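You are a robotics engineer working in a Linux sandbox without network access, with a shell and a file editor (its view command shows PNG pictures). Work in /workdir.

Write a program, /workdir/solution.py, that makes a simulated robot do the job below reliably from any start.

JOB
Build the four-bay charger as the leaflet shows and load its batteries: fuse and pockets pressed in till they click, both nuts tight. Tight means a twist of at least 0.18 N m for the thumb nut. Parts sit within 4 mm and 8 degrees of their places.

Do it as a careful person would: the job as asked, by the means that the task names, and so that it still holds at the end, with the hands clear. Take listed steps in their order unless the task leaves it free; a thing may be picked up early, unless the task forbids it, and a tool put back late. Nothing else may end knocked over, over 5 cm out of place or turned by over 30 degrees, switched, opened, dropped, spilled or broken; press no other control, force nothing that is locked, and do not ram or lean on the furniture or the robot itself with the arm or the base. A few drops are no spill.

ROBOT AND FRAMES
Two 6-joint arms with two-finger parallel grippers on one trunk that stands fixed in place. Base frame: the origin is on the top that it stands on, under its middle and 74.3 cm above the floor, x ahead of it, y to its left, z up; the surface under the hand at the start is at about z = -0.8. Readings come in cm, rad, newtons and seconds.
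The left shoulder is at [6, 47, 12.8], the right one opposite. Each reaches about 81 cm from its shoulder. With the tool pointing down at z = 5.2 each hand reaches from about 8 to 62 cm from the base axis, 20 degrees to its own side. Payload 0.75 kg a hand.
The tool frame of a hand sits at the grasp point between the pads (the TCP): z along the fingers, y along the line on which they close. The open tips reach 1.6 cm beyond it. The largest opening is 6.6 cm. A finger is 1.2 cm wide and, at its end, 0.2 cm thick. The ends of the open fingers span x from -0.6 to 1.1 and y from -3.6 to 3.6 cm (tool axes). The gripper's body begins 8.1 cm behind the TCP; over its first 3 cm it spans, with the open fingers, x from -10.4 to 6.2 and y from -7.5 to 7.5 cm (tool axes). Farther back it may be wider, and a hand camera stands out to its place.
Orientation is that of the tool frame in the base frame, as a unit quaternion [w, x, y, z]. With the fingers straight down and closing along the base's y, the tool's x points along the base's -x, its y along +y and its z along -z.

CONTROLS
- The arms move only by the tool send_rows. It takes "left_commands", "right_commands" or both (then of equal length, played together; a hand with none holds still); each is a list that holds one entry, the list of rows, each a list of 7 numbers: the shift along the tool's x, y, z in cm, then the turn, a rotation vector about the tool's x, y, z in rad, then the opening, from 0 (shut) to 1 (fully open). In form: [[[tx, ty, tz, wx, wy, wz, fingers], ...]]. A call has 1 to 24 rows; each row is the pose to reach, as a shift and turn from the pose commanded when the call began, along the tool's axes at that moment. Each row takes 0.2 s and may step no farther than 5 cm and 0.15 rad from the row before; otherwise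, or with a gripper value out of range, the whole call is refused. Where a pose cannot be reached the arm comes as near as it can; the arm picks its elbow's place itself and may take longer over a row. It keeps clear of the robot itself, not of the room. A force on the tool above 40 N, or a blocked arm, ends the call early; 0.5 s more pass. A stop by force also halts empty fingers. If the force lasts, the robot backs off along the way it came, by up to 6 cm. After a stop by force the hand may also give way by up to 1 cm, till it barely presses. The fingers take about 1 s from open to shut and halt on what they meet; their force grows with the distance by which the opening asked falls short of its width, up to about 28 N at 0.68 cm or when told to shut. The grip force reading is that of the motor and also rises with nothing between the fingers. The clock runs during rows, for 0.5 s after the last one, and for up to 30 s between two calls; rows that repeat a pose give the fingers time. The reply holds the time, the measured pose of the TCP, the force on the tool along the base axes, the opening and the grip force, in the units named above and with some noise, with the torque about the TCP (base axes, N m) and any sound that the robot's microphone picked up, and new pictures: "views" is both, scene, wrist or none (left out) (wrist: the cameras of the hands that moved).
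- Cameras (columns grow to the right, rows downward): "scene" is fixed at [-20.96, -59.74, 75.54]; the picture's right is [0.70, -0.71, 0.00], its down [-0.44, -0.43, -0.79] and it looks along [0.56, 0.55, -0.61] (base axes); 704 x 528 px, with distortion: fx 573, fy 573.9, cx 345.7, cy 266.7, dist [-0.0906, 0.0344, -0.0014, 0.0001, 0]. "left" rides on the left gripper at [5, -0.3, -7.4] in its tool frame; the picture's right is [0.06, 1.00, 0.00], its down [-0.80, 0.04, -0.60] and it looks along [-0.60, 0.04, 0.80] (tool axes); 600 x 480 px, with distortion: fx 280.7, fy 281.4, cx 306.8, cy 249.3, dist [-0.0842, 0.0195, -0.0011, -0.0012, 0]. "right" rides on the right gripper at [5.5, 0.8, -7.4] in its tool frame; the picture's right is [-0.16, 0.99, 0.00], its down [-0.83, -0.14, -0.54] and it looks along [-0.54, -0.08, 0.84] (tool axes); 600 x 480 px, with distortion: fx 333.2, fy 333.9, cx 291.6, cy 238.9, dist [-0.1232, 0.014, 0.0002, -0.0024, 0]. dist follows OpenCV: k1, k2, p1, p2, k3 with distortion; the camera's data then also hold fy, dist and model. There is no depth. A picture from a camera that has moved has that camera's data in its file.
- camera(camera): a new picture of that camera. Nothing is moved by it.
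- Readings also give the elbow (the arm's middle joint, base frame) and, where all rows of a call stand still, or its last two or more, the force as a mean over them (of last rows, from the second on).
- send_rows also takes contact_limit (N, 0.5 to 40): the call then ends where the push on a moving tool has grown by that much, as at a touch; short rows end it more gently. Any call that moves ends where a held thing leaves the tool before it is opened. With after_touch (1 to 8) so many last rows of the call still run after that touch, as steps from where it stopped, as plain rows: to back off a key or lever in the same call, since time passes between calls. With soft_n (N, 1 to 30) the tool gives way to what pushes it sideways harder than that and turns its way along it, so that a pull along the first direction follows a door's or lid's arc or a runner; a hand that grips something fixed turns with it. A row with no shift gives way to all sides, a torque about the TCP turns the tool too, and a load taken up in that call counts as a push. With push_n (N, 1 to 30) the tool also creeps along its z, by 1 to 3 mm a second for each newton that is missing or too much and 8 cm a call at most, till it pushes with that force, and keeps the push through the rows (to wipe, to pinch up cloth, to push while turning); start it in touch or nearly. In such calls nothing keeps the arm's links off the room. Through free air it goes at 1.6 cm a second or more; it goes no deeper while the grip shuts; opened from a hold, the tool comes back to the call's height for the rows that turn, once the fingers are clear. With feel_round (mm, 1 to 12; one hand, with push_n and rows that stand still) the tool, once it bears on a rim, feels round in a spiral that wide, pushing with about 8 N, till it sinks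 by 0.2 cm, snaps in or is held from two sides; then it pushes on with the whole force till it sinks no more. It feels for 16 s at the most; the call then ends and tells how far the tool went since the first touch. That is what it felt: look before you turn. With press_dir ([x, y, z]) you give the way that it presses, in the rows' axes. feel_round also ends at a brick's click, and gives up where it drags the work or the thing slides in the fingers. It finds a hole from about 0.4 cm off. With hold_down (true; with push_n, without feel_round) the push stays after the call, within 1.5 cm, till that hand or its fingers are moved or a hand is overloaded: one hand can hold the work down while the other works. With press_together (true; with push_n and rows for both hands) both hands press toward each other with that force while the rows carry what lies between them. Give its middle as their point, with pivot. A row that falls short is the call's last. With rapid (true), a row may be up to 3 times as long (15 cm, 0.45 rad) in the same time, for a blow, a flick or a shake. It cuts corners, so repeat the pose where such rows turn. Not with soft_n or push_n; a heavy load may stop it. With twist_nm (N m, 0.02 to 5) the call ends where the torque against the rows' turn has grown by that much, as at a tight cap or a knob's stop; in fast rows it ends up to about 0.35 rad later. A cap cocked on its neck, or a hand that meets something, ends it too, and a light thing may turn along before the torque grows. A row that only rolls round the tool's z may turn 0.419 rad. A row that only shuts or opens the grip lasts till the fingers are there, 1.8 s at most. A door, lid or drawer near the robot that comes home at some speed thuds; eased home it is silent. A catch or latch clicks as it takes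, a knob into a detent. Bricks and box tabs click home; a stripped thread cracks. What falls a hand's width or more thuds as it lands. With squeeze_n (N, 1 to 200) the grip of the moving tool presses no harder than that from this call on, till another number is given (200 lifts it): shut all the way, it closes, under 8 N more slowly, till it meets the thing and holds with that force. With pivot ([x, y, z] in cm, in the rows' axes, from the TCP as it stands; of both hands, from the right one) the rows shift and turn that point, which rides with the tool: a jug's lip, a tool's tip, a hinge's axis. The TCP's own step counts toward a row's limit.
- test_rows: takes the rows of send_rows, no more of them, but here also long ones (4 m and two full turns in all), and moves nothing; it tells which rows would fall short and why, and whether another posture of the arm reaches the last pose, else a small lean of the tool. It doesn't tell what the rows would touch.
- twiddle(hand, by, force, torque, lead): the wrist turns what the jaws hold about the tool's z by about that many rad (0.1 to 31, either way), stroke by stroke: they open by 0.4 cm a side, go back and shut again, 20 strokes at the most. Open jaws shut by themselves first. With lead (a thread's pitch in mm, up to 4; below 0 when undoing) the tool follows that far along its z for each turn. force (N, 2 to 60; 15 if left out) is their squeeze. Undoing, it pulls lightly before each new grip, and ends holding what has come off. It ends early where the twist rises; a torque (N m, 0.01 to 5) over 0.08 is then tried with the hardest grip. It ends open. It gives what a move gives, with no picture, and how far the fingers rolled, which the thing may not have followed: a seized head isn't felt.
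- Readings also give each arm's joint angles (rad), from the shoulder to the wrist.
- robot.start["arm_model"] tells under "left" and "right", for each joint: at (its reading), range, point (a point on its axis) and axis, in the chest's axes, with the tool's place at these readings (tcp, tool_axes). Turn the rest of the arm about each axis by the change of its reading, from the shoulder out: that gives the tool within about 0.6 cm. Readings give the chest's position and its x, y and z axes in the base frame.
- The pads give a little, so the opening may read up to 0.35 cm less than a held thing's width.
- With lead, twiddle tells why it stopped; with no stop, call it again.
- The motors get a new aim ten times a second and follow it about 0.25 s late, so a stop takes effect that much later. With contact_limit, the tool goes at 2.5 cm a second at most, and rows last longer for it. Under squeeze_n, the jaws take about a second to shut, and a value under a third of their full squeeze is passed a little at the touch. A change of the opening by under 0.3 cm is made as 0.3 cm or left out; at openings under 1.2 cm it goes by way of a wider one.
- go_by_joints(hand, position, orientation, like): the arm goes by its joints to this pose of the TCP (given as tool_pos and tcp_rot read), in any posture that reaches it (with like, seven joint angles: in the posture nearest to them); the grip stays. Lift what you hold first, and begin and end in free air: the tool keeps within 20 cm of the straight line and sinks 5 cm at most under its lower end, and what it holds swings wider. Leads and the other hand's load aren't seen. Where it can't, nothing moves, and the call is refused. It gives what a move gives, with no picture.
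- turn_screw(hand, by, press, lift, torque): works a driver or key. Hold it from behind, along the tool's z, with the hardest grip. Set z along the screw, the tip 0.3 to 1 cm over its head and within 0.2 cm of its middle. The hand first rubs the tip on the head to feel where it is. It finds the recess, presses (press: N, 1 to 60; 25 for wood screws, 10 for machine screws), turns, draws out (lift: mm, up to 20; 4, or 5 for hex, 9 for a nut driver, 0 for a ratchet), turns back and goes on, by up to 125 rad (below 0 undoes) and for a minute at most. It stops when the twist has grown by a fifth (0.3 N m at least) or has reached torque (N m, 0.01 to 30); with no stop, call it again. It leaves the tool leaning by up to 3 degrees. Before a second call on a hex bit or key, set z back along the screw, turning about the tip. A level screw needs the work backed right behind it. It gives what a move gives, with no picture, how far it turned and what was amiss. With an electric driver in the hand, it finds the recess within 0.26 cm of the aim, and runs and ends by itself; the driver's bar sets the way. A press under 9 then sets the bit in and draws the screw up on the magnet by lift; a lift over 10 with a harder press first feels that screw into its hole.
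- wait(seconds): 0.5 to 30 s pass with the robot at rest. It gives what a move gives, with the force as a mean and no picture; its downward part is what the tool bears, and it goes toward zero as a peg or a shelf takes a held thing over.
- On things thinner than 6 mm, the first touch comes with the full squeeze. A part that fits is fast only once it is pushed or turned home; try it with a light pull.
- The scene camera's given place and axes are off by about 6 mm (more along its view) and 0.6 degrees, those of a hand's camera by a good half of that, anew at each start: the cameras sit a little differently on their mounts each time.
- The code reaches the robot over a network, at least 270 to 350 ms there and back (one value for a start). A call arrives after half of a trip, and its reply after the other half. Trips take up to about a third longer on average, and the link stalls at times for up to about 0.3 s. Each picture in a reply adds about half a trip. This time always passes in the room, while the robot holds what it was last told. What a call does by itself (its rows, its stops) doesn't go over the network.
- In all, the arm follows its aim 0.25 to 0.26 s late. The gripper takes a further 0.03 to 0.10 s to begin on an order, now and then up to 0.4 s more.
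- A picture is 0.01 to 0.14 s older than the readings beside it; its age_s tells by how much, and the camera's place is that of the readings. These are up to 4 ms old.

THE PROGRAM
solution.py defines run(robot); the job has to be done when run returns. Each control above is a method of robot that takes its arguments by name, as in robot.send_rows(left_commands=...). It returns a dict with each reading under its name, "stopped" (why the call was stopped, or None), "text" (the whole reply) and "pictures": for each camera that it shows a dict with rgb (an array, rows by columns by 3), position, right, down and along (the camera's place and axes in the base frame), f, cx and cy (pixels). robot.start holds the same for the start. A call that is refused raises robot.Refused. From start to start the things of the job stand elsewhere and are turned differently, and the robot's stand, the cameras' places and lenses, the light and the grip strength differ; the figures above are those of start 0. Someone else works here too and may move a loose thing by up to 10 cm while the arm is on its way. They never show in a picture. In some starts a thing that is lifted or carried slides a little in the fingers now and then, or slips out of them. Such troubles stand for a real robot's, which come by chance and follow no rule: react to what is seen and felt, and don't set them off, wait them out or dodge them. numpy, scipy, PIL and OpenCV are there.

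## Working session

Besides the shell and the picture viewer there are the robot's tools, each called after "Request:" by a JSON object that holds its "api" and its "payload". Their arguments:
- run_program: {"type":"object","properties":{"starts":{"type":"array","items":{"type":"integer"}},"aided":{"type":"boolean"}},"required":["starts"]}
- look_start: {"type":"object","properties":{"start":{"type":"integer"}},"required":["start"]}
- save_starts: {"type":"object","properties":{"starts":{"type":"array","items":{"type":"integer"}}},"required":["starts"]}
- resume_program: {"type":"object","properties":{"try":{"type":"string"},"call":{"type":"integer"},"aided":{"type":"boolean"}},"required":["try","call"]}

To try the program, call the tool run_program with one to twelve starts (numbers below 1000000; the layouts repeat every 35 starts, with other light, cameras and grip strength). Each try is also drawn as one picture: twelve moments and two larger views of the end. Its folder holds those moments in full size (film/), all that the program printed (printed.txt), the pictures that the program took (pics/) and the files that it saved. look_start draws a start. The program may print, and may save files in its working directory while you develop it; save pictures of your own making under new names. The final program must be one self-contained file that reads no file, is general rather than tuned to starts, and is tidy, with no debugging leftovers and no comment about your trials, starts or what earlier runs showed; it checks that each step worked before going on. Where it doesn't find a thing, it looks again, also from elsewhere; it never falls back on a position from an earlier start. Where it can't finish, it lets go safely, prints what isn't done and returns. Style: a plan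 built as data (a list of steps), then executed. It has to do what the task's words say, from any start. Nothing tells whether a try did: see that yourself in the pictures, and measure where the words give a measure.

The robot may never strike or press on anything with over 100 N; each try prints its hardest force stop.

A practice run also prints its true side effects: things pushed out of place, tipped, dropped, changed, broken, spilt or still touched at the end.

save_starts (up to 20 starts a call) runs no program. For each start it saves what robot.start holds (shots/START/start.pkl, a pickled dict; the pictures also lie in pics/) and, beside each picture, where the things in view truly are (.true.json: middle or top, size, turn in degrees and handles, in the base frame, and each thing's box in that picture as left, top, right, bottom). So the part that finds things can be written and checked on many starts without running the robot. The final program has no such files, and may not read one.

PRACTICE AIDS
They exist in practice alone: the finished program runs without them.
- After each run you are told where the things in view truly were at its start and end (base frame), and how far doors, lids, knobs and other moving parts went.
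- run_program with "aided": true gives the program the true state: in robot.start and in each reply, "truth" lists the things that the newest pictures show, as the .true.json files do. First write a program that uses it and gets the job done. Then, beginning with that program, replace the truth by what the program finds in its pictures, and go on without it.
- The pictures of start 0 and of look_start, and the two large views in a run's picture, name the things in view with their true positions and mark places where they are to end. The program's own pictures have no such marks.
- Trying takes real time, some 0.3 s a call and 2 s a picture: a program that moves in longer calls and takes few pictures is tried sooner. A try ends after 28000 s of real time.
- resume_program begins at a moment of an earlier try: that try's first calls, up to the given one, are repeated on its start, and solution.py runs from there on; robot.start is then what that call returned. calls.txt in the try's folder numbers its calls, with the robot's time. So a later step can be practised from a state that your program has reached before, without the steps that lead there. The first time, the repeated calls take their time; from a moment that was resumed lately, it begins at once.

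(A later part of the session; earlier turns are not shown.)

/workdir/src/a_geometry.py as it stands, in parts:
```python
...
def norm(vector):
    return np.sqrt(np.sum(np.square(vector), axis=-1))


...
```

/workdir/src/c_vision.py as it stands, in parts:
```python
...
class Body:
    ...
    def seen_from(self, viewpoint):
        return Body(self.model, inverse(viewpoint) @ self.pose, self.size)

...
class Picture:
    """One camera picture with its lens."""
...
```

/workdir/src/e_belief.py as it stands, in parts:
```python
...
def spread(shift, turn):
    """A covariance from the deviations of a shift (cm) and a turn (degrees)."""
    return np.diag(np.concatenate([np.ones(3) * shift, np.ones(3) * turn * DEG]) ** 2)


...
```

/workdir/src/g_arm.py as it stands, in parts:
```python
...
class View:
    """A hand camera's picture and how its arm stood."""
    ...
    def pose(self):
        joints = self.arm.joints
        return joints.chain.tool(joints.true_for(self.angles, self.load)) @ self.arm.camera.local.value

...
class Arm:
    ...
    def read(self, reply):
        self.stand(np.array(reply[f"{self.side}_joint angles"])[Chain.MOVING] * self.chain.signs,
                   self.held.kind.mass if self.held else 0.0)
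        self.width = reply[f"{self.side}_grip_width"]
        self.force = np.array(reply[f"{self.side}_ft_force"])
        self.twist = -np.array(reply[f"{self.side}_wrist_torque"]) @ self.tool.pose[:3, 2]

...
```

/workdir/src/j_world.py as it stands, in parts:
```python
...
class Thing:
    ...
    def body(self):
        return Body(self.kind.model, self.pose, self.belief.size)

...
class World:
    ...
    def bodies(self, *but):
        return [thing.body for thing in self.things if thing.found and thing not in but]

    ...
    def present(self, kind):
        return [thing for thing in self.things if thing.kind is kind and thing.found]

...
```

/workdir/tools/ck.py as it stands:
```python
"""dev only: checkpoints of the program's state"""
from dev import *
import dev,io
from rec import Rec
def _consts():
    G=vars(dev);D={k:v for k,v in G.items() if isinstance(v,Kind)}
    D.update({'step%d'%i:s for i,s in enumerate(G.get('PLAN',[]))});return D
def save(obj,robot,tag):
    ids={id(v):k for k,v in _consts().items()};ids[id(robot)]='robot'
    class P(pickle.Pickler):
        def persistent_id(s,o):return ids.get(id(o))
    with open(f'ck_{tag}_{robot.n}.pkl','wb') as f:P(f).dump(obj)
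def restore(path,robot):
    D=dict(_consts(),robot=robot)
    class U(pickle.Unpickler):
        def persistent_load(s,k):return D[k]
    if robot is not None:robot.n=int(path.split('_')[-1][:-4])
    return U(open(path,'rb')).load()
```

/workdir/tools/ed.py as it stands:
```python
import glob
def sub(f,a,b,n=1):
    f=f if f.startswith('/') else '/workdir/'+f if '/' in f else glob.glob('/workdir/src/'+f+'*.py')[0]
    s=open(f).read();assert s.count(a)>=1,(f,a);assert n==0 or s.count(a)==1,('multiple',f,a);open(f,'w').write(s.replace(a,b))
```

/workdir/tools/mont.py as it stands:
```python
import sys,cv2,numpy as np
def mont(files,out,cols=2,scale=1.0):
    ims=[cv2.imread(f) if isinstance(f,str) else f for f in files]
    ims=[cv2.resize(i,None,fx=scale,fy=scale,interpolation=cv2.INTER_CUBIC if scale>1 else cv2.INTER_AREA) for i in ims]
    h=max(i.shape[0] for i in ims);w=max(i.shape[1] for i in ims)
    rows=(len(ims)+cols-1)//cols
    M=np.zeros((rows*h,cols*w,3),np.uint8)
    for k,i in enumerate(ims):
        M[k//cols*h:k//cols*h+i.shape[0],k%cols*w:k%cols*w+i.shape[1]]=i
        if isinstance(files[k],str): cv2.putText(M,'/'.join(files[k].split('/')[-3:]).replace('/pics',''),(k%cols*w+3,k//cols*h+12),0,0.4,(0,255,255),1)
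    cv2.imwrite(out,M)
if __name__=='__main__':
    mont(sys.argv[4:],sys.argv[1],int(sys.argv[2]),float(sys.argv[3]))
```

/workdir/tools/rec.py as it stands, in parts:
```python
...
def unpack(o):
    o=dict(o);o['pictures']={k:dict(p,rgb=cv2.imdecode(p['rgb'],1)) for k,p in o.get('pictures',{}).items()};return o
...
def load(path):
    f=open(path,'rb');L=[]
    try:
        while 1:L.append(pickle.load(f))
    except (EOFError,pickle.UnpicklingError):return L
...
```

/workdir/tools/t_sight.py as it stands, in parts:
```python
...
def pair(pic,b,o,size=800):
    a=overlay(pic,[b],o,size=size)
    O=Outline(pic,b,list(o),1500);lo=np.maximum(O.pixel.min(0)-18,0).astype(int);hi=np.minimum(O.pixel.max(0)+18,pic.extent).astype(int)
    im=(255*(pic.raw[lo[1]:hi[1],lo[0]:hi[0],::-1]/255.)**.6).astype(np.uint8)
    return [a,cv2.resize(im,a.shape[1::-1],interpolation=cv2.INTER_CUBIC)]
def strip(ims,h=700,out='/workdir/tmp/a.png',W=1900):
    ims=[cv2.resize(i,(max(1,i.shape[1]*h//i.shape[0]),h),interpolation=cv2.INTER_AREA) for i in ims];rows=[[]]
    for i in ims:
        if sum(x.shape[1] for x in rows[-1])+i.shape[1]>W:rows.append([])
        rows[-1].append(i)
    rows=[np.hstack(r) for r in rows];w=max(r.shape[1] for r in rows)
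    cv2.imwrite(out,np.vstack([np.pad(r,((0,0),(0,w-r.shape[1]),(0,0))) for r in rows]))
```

```bash
cd /workdir
cat tools/dev.py | head -60; cat src/i_detect.py
```

```text
import glob,os,sys,pickle,time,json
sys.path.insert(0,'/workdir/tools')
for _f in sorted(glob.glob('/workdir/src/*.py')):
    exec(compile(open(_f).read(),_f,'exec'),globals())
from mont import mont
np.set_printoptions(linewidth=200,suppress=True,precision=2)
def overlay(pic,bodies,others=(),zoom=2,crop=True,size=None):
    O=[Outline(pic,b,[x for x in bodies if x is not b]+list(others),1500) for b in bodies]
    P=np.concatenate([o.pixel for o in O]+[np.zeros((0,2))])
    lo,hi=np.zeros(2,int),pic.extent
    if crop and len(P):
        lo=np.maximum(P.min(0)-18,0).astype(int);hi=np.minimum(P.max(0)+18,pic.extent).astype(int)
    if size: zoom=min(size/(hi-lo).max(),8)
    im=pic.raw[lo[1]:hi[1],lo[0]:hi[0],::-1]
    im=(255*(im/255.)**0.7).astype(np.uint8)
    im=cv2.resize(im,None,fx=zoom,fy=zoom,interpolation=cv2.INTER_CUBIC)
    for o in O:
        for p,c in zip(o.pixel,o.clear):
            q=((p-lo+.5)*zoom-.5)
            cv2.circle(im,(int(q[0]*16),int(q[1]*16)),10 if zoom>2.5 else 2,(0,0,255) if c else (0,255,0),-1,cv2.LINE_AA,4)
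    return im
def bundle(builder,P,free,views,rounds=4,cov=None,prior=0.15,verbose=True):
    """views: list of dict(pic,body,others[,guess,cov]); refines shape parameters P"""
    P0=dict(P)
    for r in range(rounds):
        M=Model(builder(P))
        D=[]
        for k in free:
            Q=dict(P);Q[k]+=1e-3
            D.append((np.concatenate([s.corners for s in builder(Q)])-M.corners)*1e3)
        D=np.array(D)
        H=np.eye(len(free))/prior**2;g=np.array([P0[k]-P[k] for k in free])/prior**2;ms=[]
        w=[2.5,1.8,1.2,1.0,.8,.8,.8,.8][r]
        for v in views:
            b=v.get('guess',v['body']);b=Body(M,b.pose,b.size);C=v.get('cov',cov)
            f=fit(v['pic'],b,C,v.get('others',()));v['body']=f.body;v['match']=f.match;ms.append(f.match)
            o=Outline(v['pic'],f.body,v.get('others',()),1200)
            if len(o)<8: continue
            off,st=o.peaks(v['pic'],5);sup=st*np.exp(-.5*(off/w)**2);bi=sup.argmax(1);rows=np.arange(len(o))
            W=sup[rows,bi]*o.worth/(0.35+0.1*np.bincount(o.edge)[o.edge]);res=off[rows,bi]
            e=M.edge_ends[o.edge]
            dP=D[:,e[:,0]]*(1-o.share[:,None])+D[:,e[:,1]]*o.share[:,None]
            Jp=np.einsum('knj,nj->nk',dP,o.pull[:,:3])*f.body.size
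            J=o.pull;Ci=np.linalg.inv(C+1e-10*np.eye(7));A=np.linalg.inv((J.T*W)@J+Ci);B=(Jp.T*W)@J
            d=np.r_[between(f.body.pose,b.pose),b.size-f.body.size]
            H+=(Jp.T*W)@Jp-B@A@B.T;g+=Jp.T@(W*res)-B@A@(J.T@(W*res)+Ci@d)
        d=np.linalg.solve(H,g)
        for k,x in zip(free,d):P[k]+=x
        if verbose:print('round',r,'match %.3f'%np.mean(ms),'step %.3f'%np.abs(d).max())
    sd=np.sqrt(np.diag(np.linalg.inv(H)))
    print(', '.join('%s=%.3f(%d)'%(k,P[k],round(s*1000)) for k,s in zip(free,sd)))
    return P
# --------------------------------------------------------------------------
# Finding things in a set of views
# --------------------------------------------------------------------------

BENCH = np.array([[-6.0, -60.0], [72.0, 70.0]])    # corners of the area that the arms can work in


def table_colour(view):
    """The commonest colour where the view shows the bench."""
    rays = view.window.rays[view.window.room > 0]
    eye, down = view.pose[:3, 3], rays @ view.pose[:3, :3].T
    spots = eye[:2] + down[:, :2] * eye[2] / np.maximum(-down[:, 2:], 1e-3)
    inside = ((spots > (8, -55)) & (spots < (55, 55))).all(1)
    colours = view.picture.colours(view.picture.project(rays[inside] if inside.sum() > 200 else rays))
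    light = colours.mean(1)
    return np.median(colours[light >= 0.6 * np.percentile(light, 85)], axis=0) + 1


def grain(sharp, soft):
    """Tones in which fine contrast takes the place of lightness."""
    return np.concatenate([np.minimum(3 * np.abs(sharp - soft)[..., :1], 0.4), sharp[..., 1:]], -1)


def top_view(views, corners, height, cell, grainy=False):
    """The views laid over each other on a level plane: what lies at that height comes out sharp."""
    xs, ys = (np.arange(low, high, cell, dtype=np.float32) for low, high in np.transpose(corners))
    points = np.stack([*np.meshgrid(xs, ys), np.full((len(ys), len(xs)), height, np.float32)], -1)
    total, weights = np.zeros(points.shape, np.float32), np.full(points.shape[:2], 1e-4, np.float32)
    for view in views:
        seen = carry(inverse(view.pose).astype(np.float32), points)
        far = norm(seen)
        steep = (view.pose[2, 3] - height) / far
        near = (steep > 0.55) & (seen[..., 2] > 0.55 * far)
        weight = np.minimum(view.window.margins(seen[near]) / 20, 1) ** 2 * (25 * steep[near] / far[near]) ** 2
        pixels = view.picture.project(seen[near])
        found = view.picture.tones(pixels, 0.7 if grainy else 4 * cell)
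        total[near] += weight[:, None] * (grain(found, view.picture.tones(pixels, 2.0)) if grainy else found)
        weights[near] += weight
    shown = (ndimage.find_objects((weights > 1e-3).astype(int)) or [np.s_[:1, :1]])[0]
    return points[shown], cv2.GaussianBlur(total[shown] / weights[shown][..., None], (0, 0), 0.7)


class Rest:
    """One way in which a kind of thing can lie on a level floor, with its look from above."""

    def __init__(self, kind, turn=(0, 0, 0), floor=0.0, focus=None, cell=0.25, grainy=False):
        self.kind, self.cell, self.grainy = kind, cell, grainy
        corners = kind.model.corners @ rot(turn).T
        low, high = corners.min(0), corners.max(0)
        self.pose = pose([*-(low + high)[:2] / 2, floor - low[2]], rot(turn))
        self.half = (high - low)[:2] / 2
        self.focus = floor + (high[2] - low[2] if focus is None else focus)
        upright = abs(self.pose[2, 2]) > 0.9
        period = 2 * math.pi / (len(kind.twins) if upright else 1)
        count = 1 if upright and kind.round else int(period * max(norm(self.half) / cell / 2.5, 4))
        self.yaws = np.arange(count) * period / count

    def pattern(self):
        """What `top_view` shows of the thing (three layers), and where that counts (the fourth)."""
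        reach = int((norm(self.half) + 1) / self.cell)
        steps = (np.arange(4 * reach + 2) / 2 - reach - 0.25) * self.cell
        points = np.stack([*np.meshgrid(steps, steps), np.full((len(steps),) * 2, self.focus)], -1)
        layers = []
        for bearing in np.arange(8) * math.pi / 4:
            eye = rot(Z * bearing) @ (35, 0, 60)
            colours = cast([Body(self.kind.look, shifted(self.pose, -eye))], unit(points - eye).reshape(-1, 3))[1]
            found = tones(colours / TABLE).reshape(points.shape)
            layers.append(grain(found, cv2.GaussianBlur(found, (0, 0), 1.3)) if self.grainy else found)
        counts = (np.abs(points[..., :2]) < self.half + 0.8).all(-1)
        blurred = cv2.GaussianBlur(np.mean(layers, 0), (0, 0), 1.6)
        return cv2.resize(np.dstack([blurred, counts]), None, fx=0.5, fy=0.5, interpolation=cv2.INTER_AREA)

    def candidates(self, views, corners, floor, size, count):
        """The poses at which the views look most like the thing, with their likeness."""
        points, picture = top_view(views, corners, floor + self.focus * size, self.cell * size, self.grainy)
        light, power = picture[..., 0].copy(), (picture ** 2).sum(2)
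        side, scores = len(self.pattern), []
        layers = [k for k in range(3) if np.ptp(self.pattern[..., k]) > 0.1]
        for yaw in self.yaws:
            spun = cv2.warpAffine(self.pattern, cv2.getRotationMatrix2D((side // 2,) * 2, -yaw / DEG, 1), (side, side))
            wanted, weight = spun[..., :3], spun[..., 3] / spun[..., 3].sum()
            wanted[..., 0] -= (wanted[..., 0] * weight).sum()
            common = sum(cv2.filter2D(picture[..., k], -1, wanted[..., k] * weight) for k in layers)
            found = cv2.filter2D(power, -1, weight) - cv2.filter2D(light, -1, weight) ** 2
            own = ((wanted ** 2).sum(2) * weight).sum()
            scores.append(common / np.sqrt(own * (np.abs(found) + 0.1 * own)))
        best, yaws = np.max(scores, 0), self.yaws[np.argmax(scores, 0)]
        peaks = np.argwhere(best == ndimage.maximum_filter(best, 7))
        peaks = peaks[np.argsort(-best[tuple(peaks.T)])[:count]]
        local = pose(self.pose[:3, 3] * size, self.pose[:3, :3])
        return [(float(best[i, j]), pose([*points[i, j, :2], floor], rot(Z * yaws[i, j])) @ local) for i, j in peaks]


USUAL_RESTS = {
    CHASSIS: Rest(CHASSIS, focus=1.6, cell=0.5), COVER: Rest(COVER, focus=COVER_TOP, cell=0.6),
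    PACK_RACK: Rest(PACK_RACK, focus=4.0, cell=0.4), CARD_RACK: Rest(CARD_RACK, focus=RACK_FLOOR, cell=0.4),
    PACK: Rest(PACK, floor=RACK_FLOOR, focus=6.7), CARD: Rest(CARD, floor=RACK_FLOOR, focus=3.6),
    SUPPLY: Rest(SUPPLY, cell=0.3, grainy=True), POCKET: Rest(POCKET, QUARTER * X, focus=1.5), FAN: Rest(FAN, focus=3.0),
    CAPACITOR: Rest(CAPACITOR), FUSE: Rest(FUSE, QUARTER * Y), NUT: Rest(NUT, cell=0.2), HOLDER: Rest(HOLDER, focus=1.0),
}


@functools.lru_cache(maxsize=None)
def other_rests(kind):
    """The ways in which a thing may lie after a fall."""
    rests = [USUAL_RESTS[kind]]
    for turn in FACES_DOWN if kind not in (CHASSIS, COVER) else ():
        if all((rest.pose @ twin)[2, :3] @ rot(turn)[2] < 0.9 for rest in rests for twin in kind.twins):
            rests.append(Rest(kind, turn))
    return rests[1:]


def nearby(body, bodies):
    """Those of the bodies (all in a camera's frame) that overlap the first one in the picture."""
    def extent(one):
        return math.asin(min(one.radius / norm(one.middle), 1)) + 2 * (one.radius > norm(one.middle))
    return [other for other in bodies if angle(body.middle, other.middle) < extent(body) + extent(other)]


def knurled(picture, nut):
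    """Whether the rim shows the scallops of a thumb nut."""
    turns = np.arange(180) * 2 * math.pi / 180
    rims = np.array([[(r * math.cos(a), r * math.sin(a), NUT.model.high[2]) for a in turns] for r in (1.08, 1.15, 1.22)])
    waves = np.abs(np.fft.rfft(picture.colours(picture.project(nut.points(rims))).mean((0, 2))))
    return waves[NUT_SCALLOPS] > 2.2 * np.median(waves[NUT_SCALLOPS - 4:NUT_SCALLOPS + 5])


@dataclass(eq=False)
class Find:
    """A pose at which a kind of thing may lie, and how well (0 to 1) its edges and colours agree with the views."""
    kind: Kind
    pose: np.ndarray
    score: float = 0.0


def witnesses(body, views, bodies, count):
    """The views that show a body best, each with what else stands about it."""
    ranked = []
    for view in views:
        seen = body.seen_from(view.pose)
        if view.window.margins(seen.middle) > 0:
            others = view.fingers + nearby(seen, [other.seen_from(view.pose) for other in bodies])
            share = Surface(view.picture, seen, others).share
            if share > 0.3:
                ranked.append((share / norm(seen.middle), view, others))
    return [entry[1:] for entry in sorted(ranked, key=lambda entry: -entry[0])[:count]]


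def examine(kind, where, size, witnessed, level=True):
    """Fits a thing, which may be known to rest on a level floor, to a few views; scores it by the better half."""
    upright, turn = adjoint(pose(kind.model.middle * size, where[:3, :3].T)), min(25 / kind.model.radius, 8)
    doubt = upright @ (spread((0.3, 0.3, 0.06), (0.5, 0.5, turn)) if level else spread(0.3, turn)) @ upright.T
    slack, marks = np.pad(spread(0.07, 0.15), (0, 1)), [0.0]
    for view, others in witnessed:
        guess = Body(kind.look, where, size).seen_from(view.pose)
        result = fit(view.picture, guess, np.pad(doubt, (0, 1)) + slack, others, 200)
        if result.match > 0.35:
            information, gradient = result.told(guess, slack)
            doubt = np.linalg.inv(np.linalg.inv(doubt) + information[:6, :6])
            where = where @ nudge(doubt @ gradient[:6])
            doubt *= 2
    for view, others in witnessed:
        result = fit(view.picture, Body(kind.look, where, size).seen_from(view.pose), slack, others, 200)
        mark = result.match * math.sqrt(Surface(view.picture, result.body, others).match())
        marks.append(mark / 3 if kind is NUT and not knurled(view.picture, result.body) else mark)
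    return Find(kind, where, float(np.mean(sorted(marks)[-max(len(marks) // 2, 2):])))


def half_turned(kind, where, size):
    """The pose of a thing turned about the vertical through its middle."""
    middle = pose(carry(where, kind.model.middle * size))
    return middle @ turned(math.pi * Z) @ inverse(middle) @ where


def bare_table(view):
    """Which pixels of a view, at a third of its size, belong to wide and even patches of the table's colour."""
    small = cv2.resize(smoothed(view.picture, 1.0), None, fx=1 / 3, fy=1 / 3, interpolation=cv2.INTER_AREA)
    found = tones(small / view.picture.white)
    slope = np.hypot(*(norm(change) for change in np.gradient(found, axis=(0, 1))))
    patches = ndimage.label((slope < 0.025) & (np.abs(found[..., 0] + 0.07) < 0.25) & (norm(found[..., 1:]) < 0.12))[0]
    return (patches > 0) & (np.bincount(patches.ravel())[patches] > 0.02 * patches.size)


def carve(views, bodies, cells, floor, levels=30):
    """How high (cm) unknown things may stand on the cells: no higher than where the table is seen past them."""
    points = np.concatenate(np.broadcast_arrays(cells[..., None, :1], cells[..., None, 1:],
                                                floor + 0.5 + np.arange(levels)[:, None]), -1).astype(np.float32)
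    looks, clears = np.zeros(points.shape[:-1]), np.zeros(points.shape[:-1])
    for view in views:
        bare, picture = bare_table(view), view.picture
        far = cast([body.seen_from(view.pose) for body in bodies], view.window.rays.reshape(-1, 3))[0]
        far = ndimage.minimum_filter(far.reshape(view.window.room.shape), 3)
        far = cv2.resize(far, bare.shape[::-1], interpolation=cv2.INTER_NEAREST)
        room = 3 * ndimage.distance_transform_edt(bare | (far < 500))
        seen = carry(inverse(view.pose).astype(np.float32), points)
        shown = view.window.margins(seen) > 12
        column, row = (picture.project(seen[shown]) / 3).astype(int).T
        distance = norm(seen[shown])
        passed = distance < np.where(bare, 1e3, far)[row, column] + 1
        looks[shown] += passed
        clears[shown] += passed & (room[row, column] * distance > 0.5 * picture.focal[0])
    return np.cumprod(clears <= 0.2 * looks, -1).sum(-1)
```

```bash
cd /workdir/tools && cat > m_pack.py <<'E'
from x import *
from t_sight import pair,strip
import rec
def views_of(run,ck,lo,hi,first):
    L,k=restore(glob.glob(f'/workdir/runs/{run}/ck_{ck}_*')[0],None);V=[];n=first-1
    for name,a,o in rec.load(f'/workdir/runs/{run}/rec.pkl'):
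        n+=not isinstance(o,str)
        if name=='camera' and lo<=n<=hi:
            arm=L.rig.arms[a['camera']=='right'];o=rec.unpack(o);arm.read(o);v=View(Picture(o['pictures'][arm.side]),arm,arm.joints.read,arm.width,0);v.n=n;V.append(v)
    return L,V
if __name__=='__main__':
    L,V=views_of('033_start10',18,1143,1156,750);W=L.world;ims=[]
    t=[t for t in W.present(PACK) if t.fitted];t=min(t,key=lambda t:norm(t.pose[:2,3]-(32,-4)))
    for v in V[1:]:
        O=v.fingers+[b.seen_from(v.pose) for b in W.bodies(t)];F=fit(v.picture,t.body.seen_from(v.pose),np.pad(spread(.1,1.5),(0,1)),O)
        print(v.n,round(F.match,2));ims+=pair(v.picture,F.body,O,600)
    strip(ims,420)
E
OMP_NUM_THREADS=1 python m_pack.py
```

```text
Traceback (most recent call last):
  File "/workdir/tools/m_pack.py", line 12, in <module>
    L,V=views_of('033_start10',18,1143,1156,750);W=L.world;ims=[]
        ~~~~~~~~^^^^^^^^^^^^^^^^^^^^^^^^^^^^^^^^
  File "/workdir/tools/m_pack.py", line 9, in views_of
    arm=L.rig.arms[a['camera']=='right'];o=rec.unpack(o);arm.read(o);v=View(Picture(o['pictures'][arm.side]),arm,arm.joints.read,arm.width,0);v.n=n;V.append(v)
                                                         ~~~~~~~~^^^
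  File "/workdir/src/g_arm.py", line 78, in read
    self.stand(np.array(reply[f"{self.side}_joint angles"])[Chain.MOVING] * self.chain.signs,
                        ~~~~~^^^^^^^^^^^^^^^^^^^^^^^^^^^^^
KeyError: 'right_joint angles'
```

View /workdir/tmp/a.png

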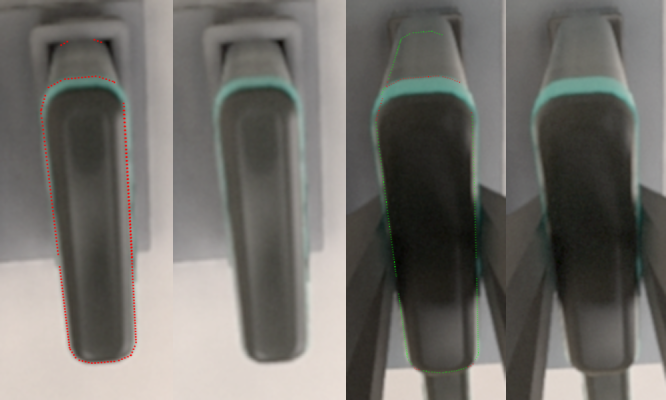

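```bash
cd /workdir/tools && python - <<'E'
from ed import sub
sub('tools/m_pack.py','''        if name=='camera' and''','''        if isinstance(o,dict) and 'left_joint angles' in o:last=o
        if name=='camera' and''')
sub('tools/m_pack.py','arm.read(o)','arm.read(last)')
E
OMP_NUM_THREADS=1 python m_pack.py
```

```text
1148 0.71
1150 0.72
1153 0.76
1156 0.63
```

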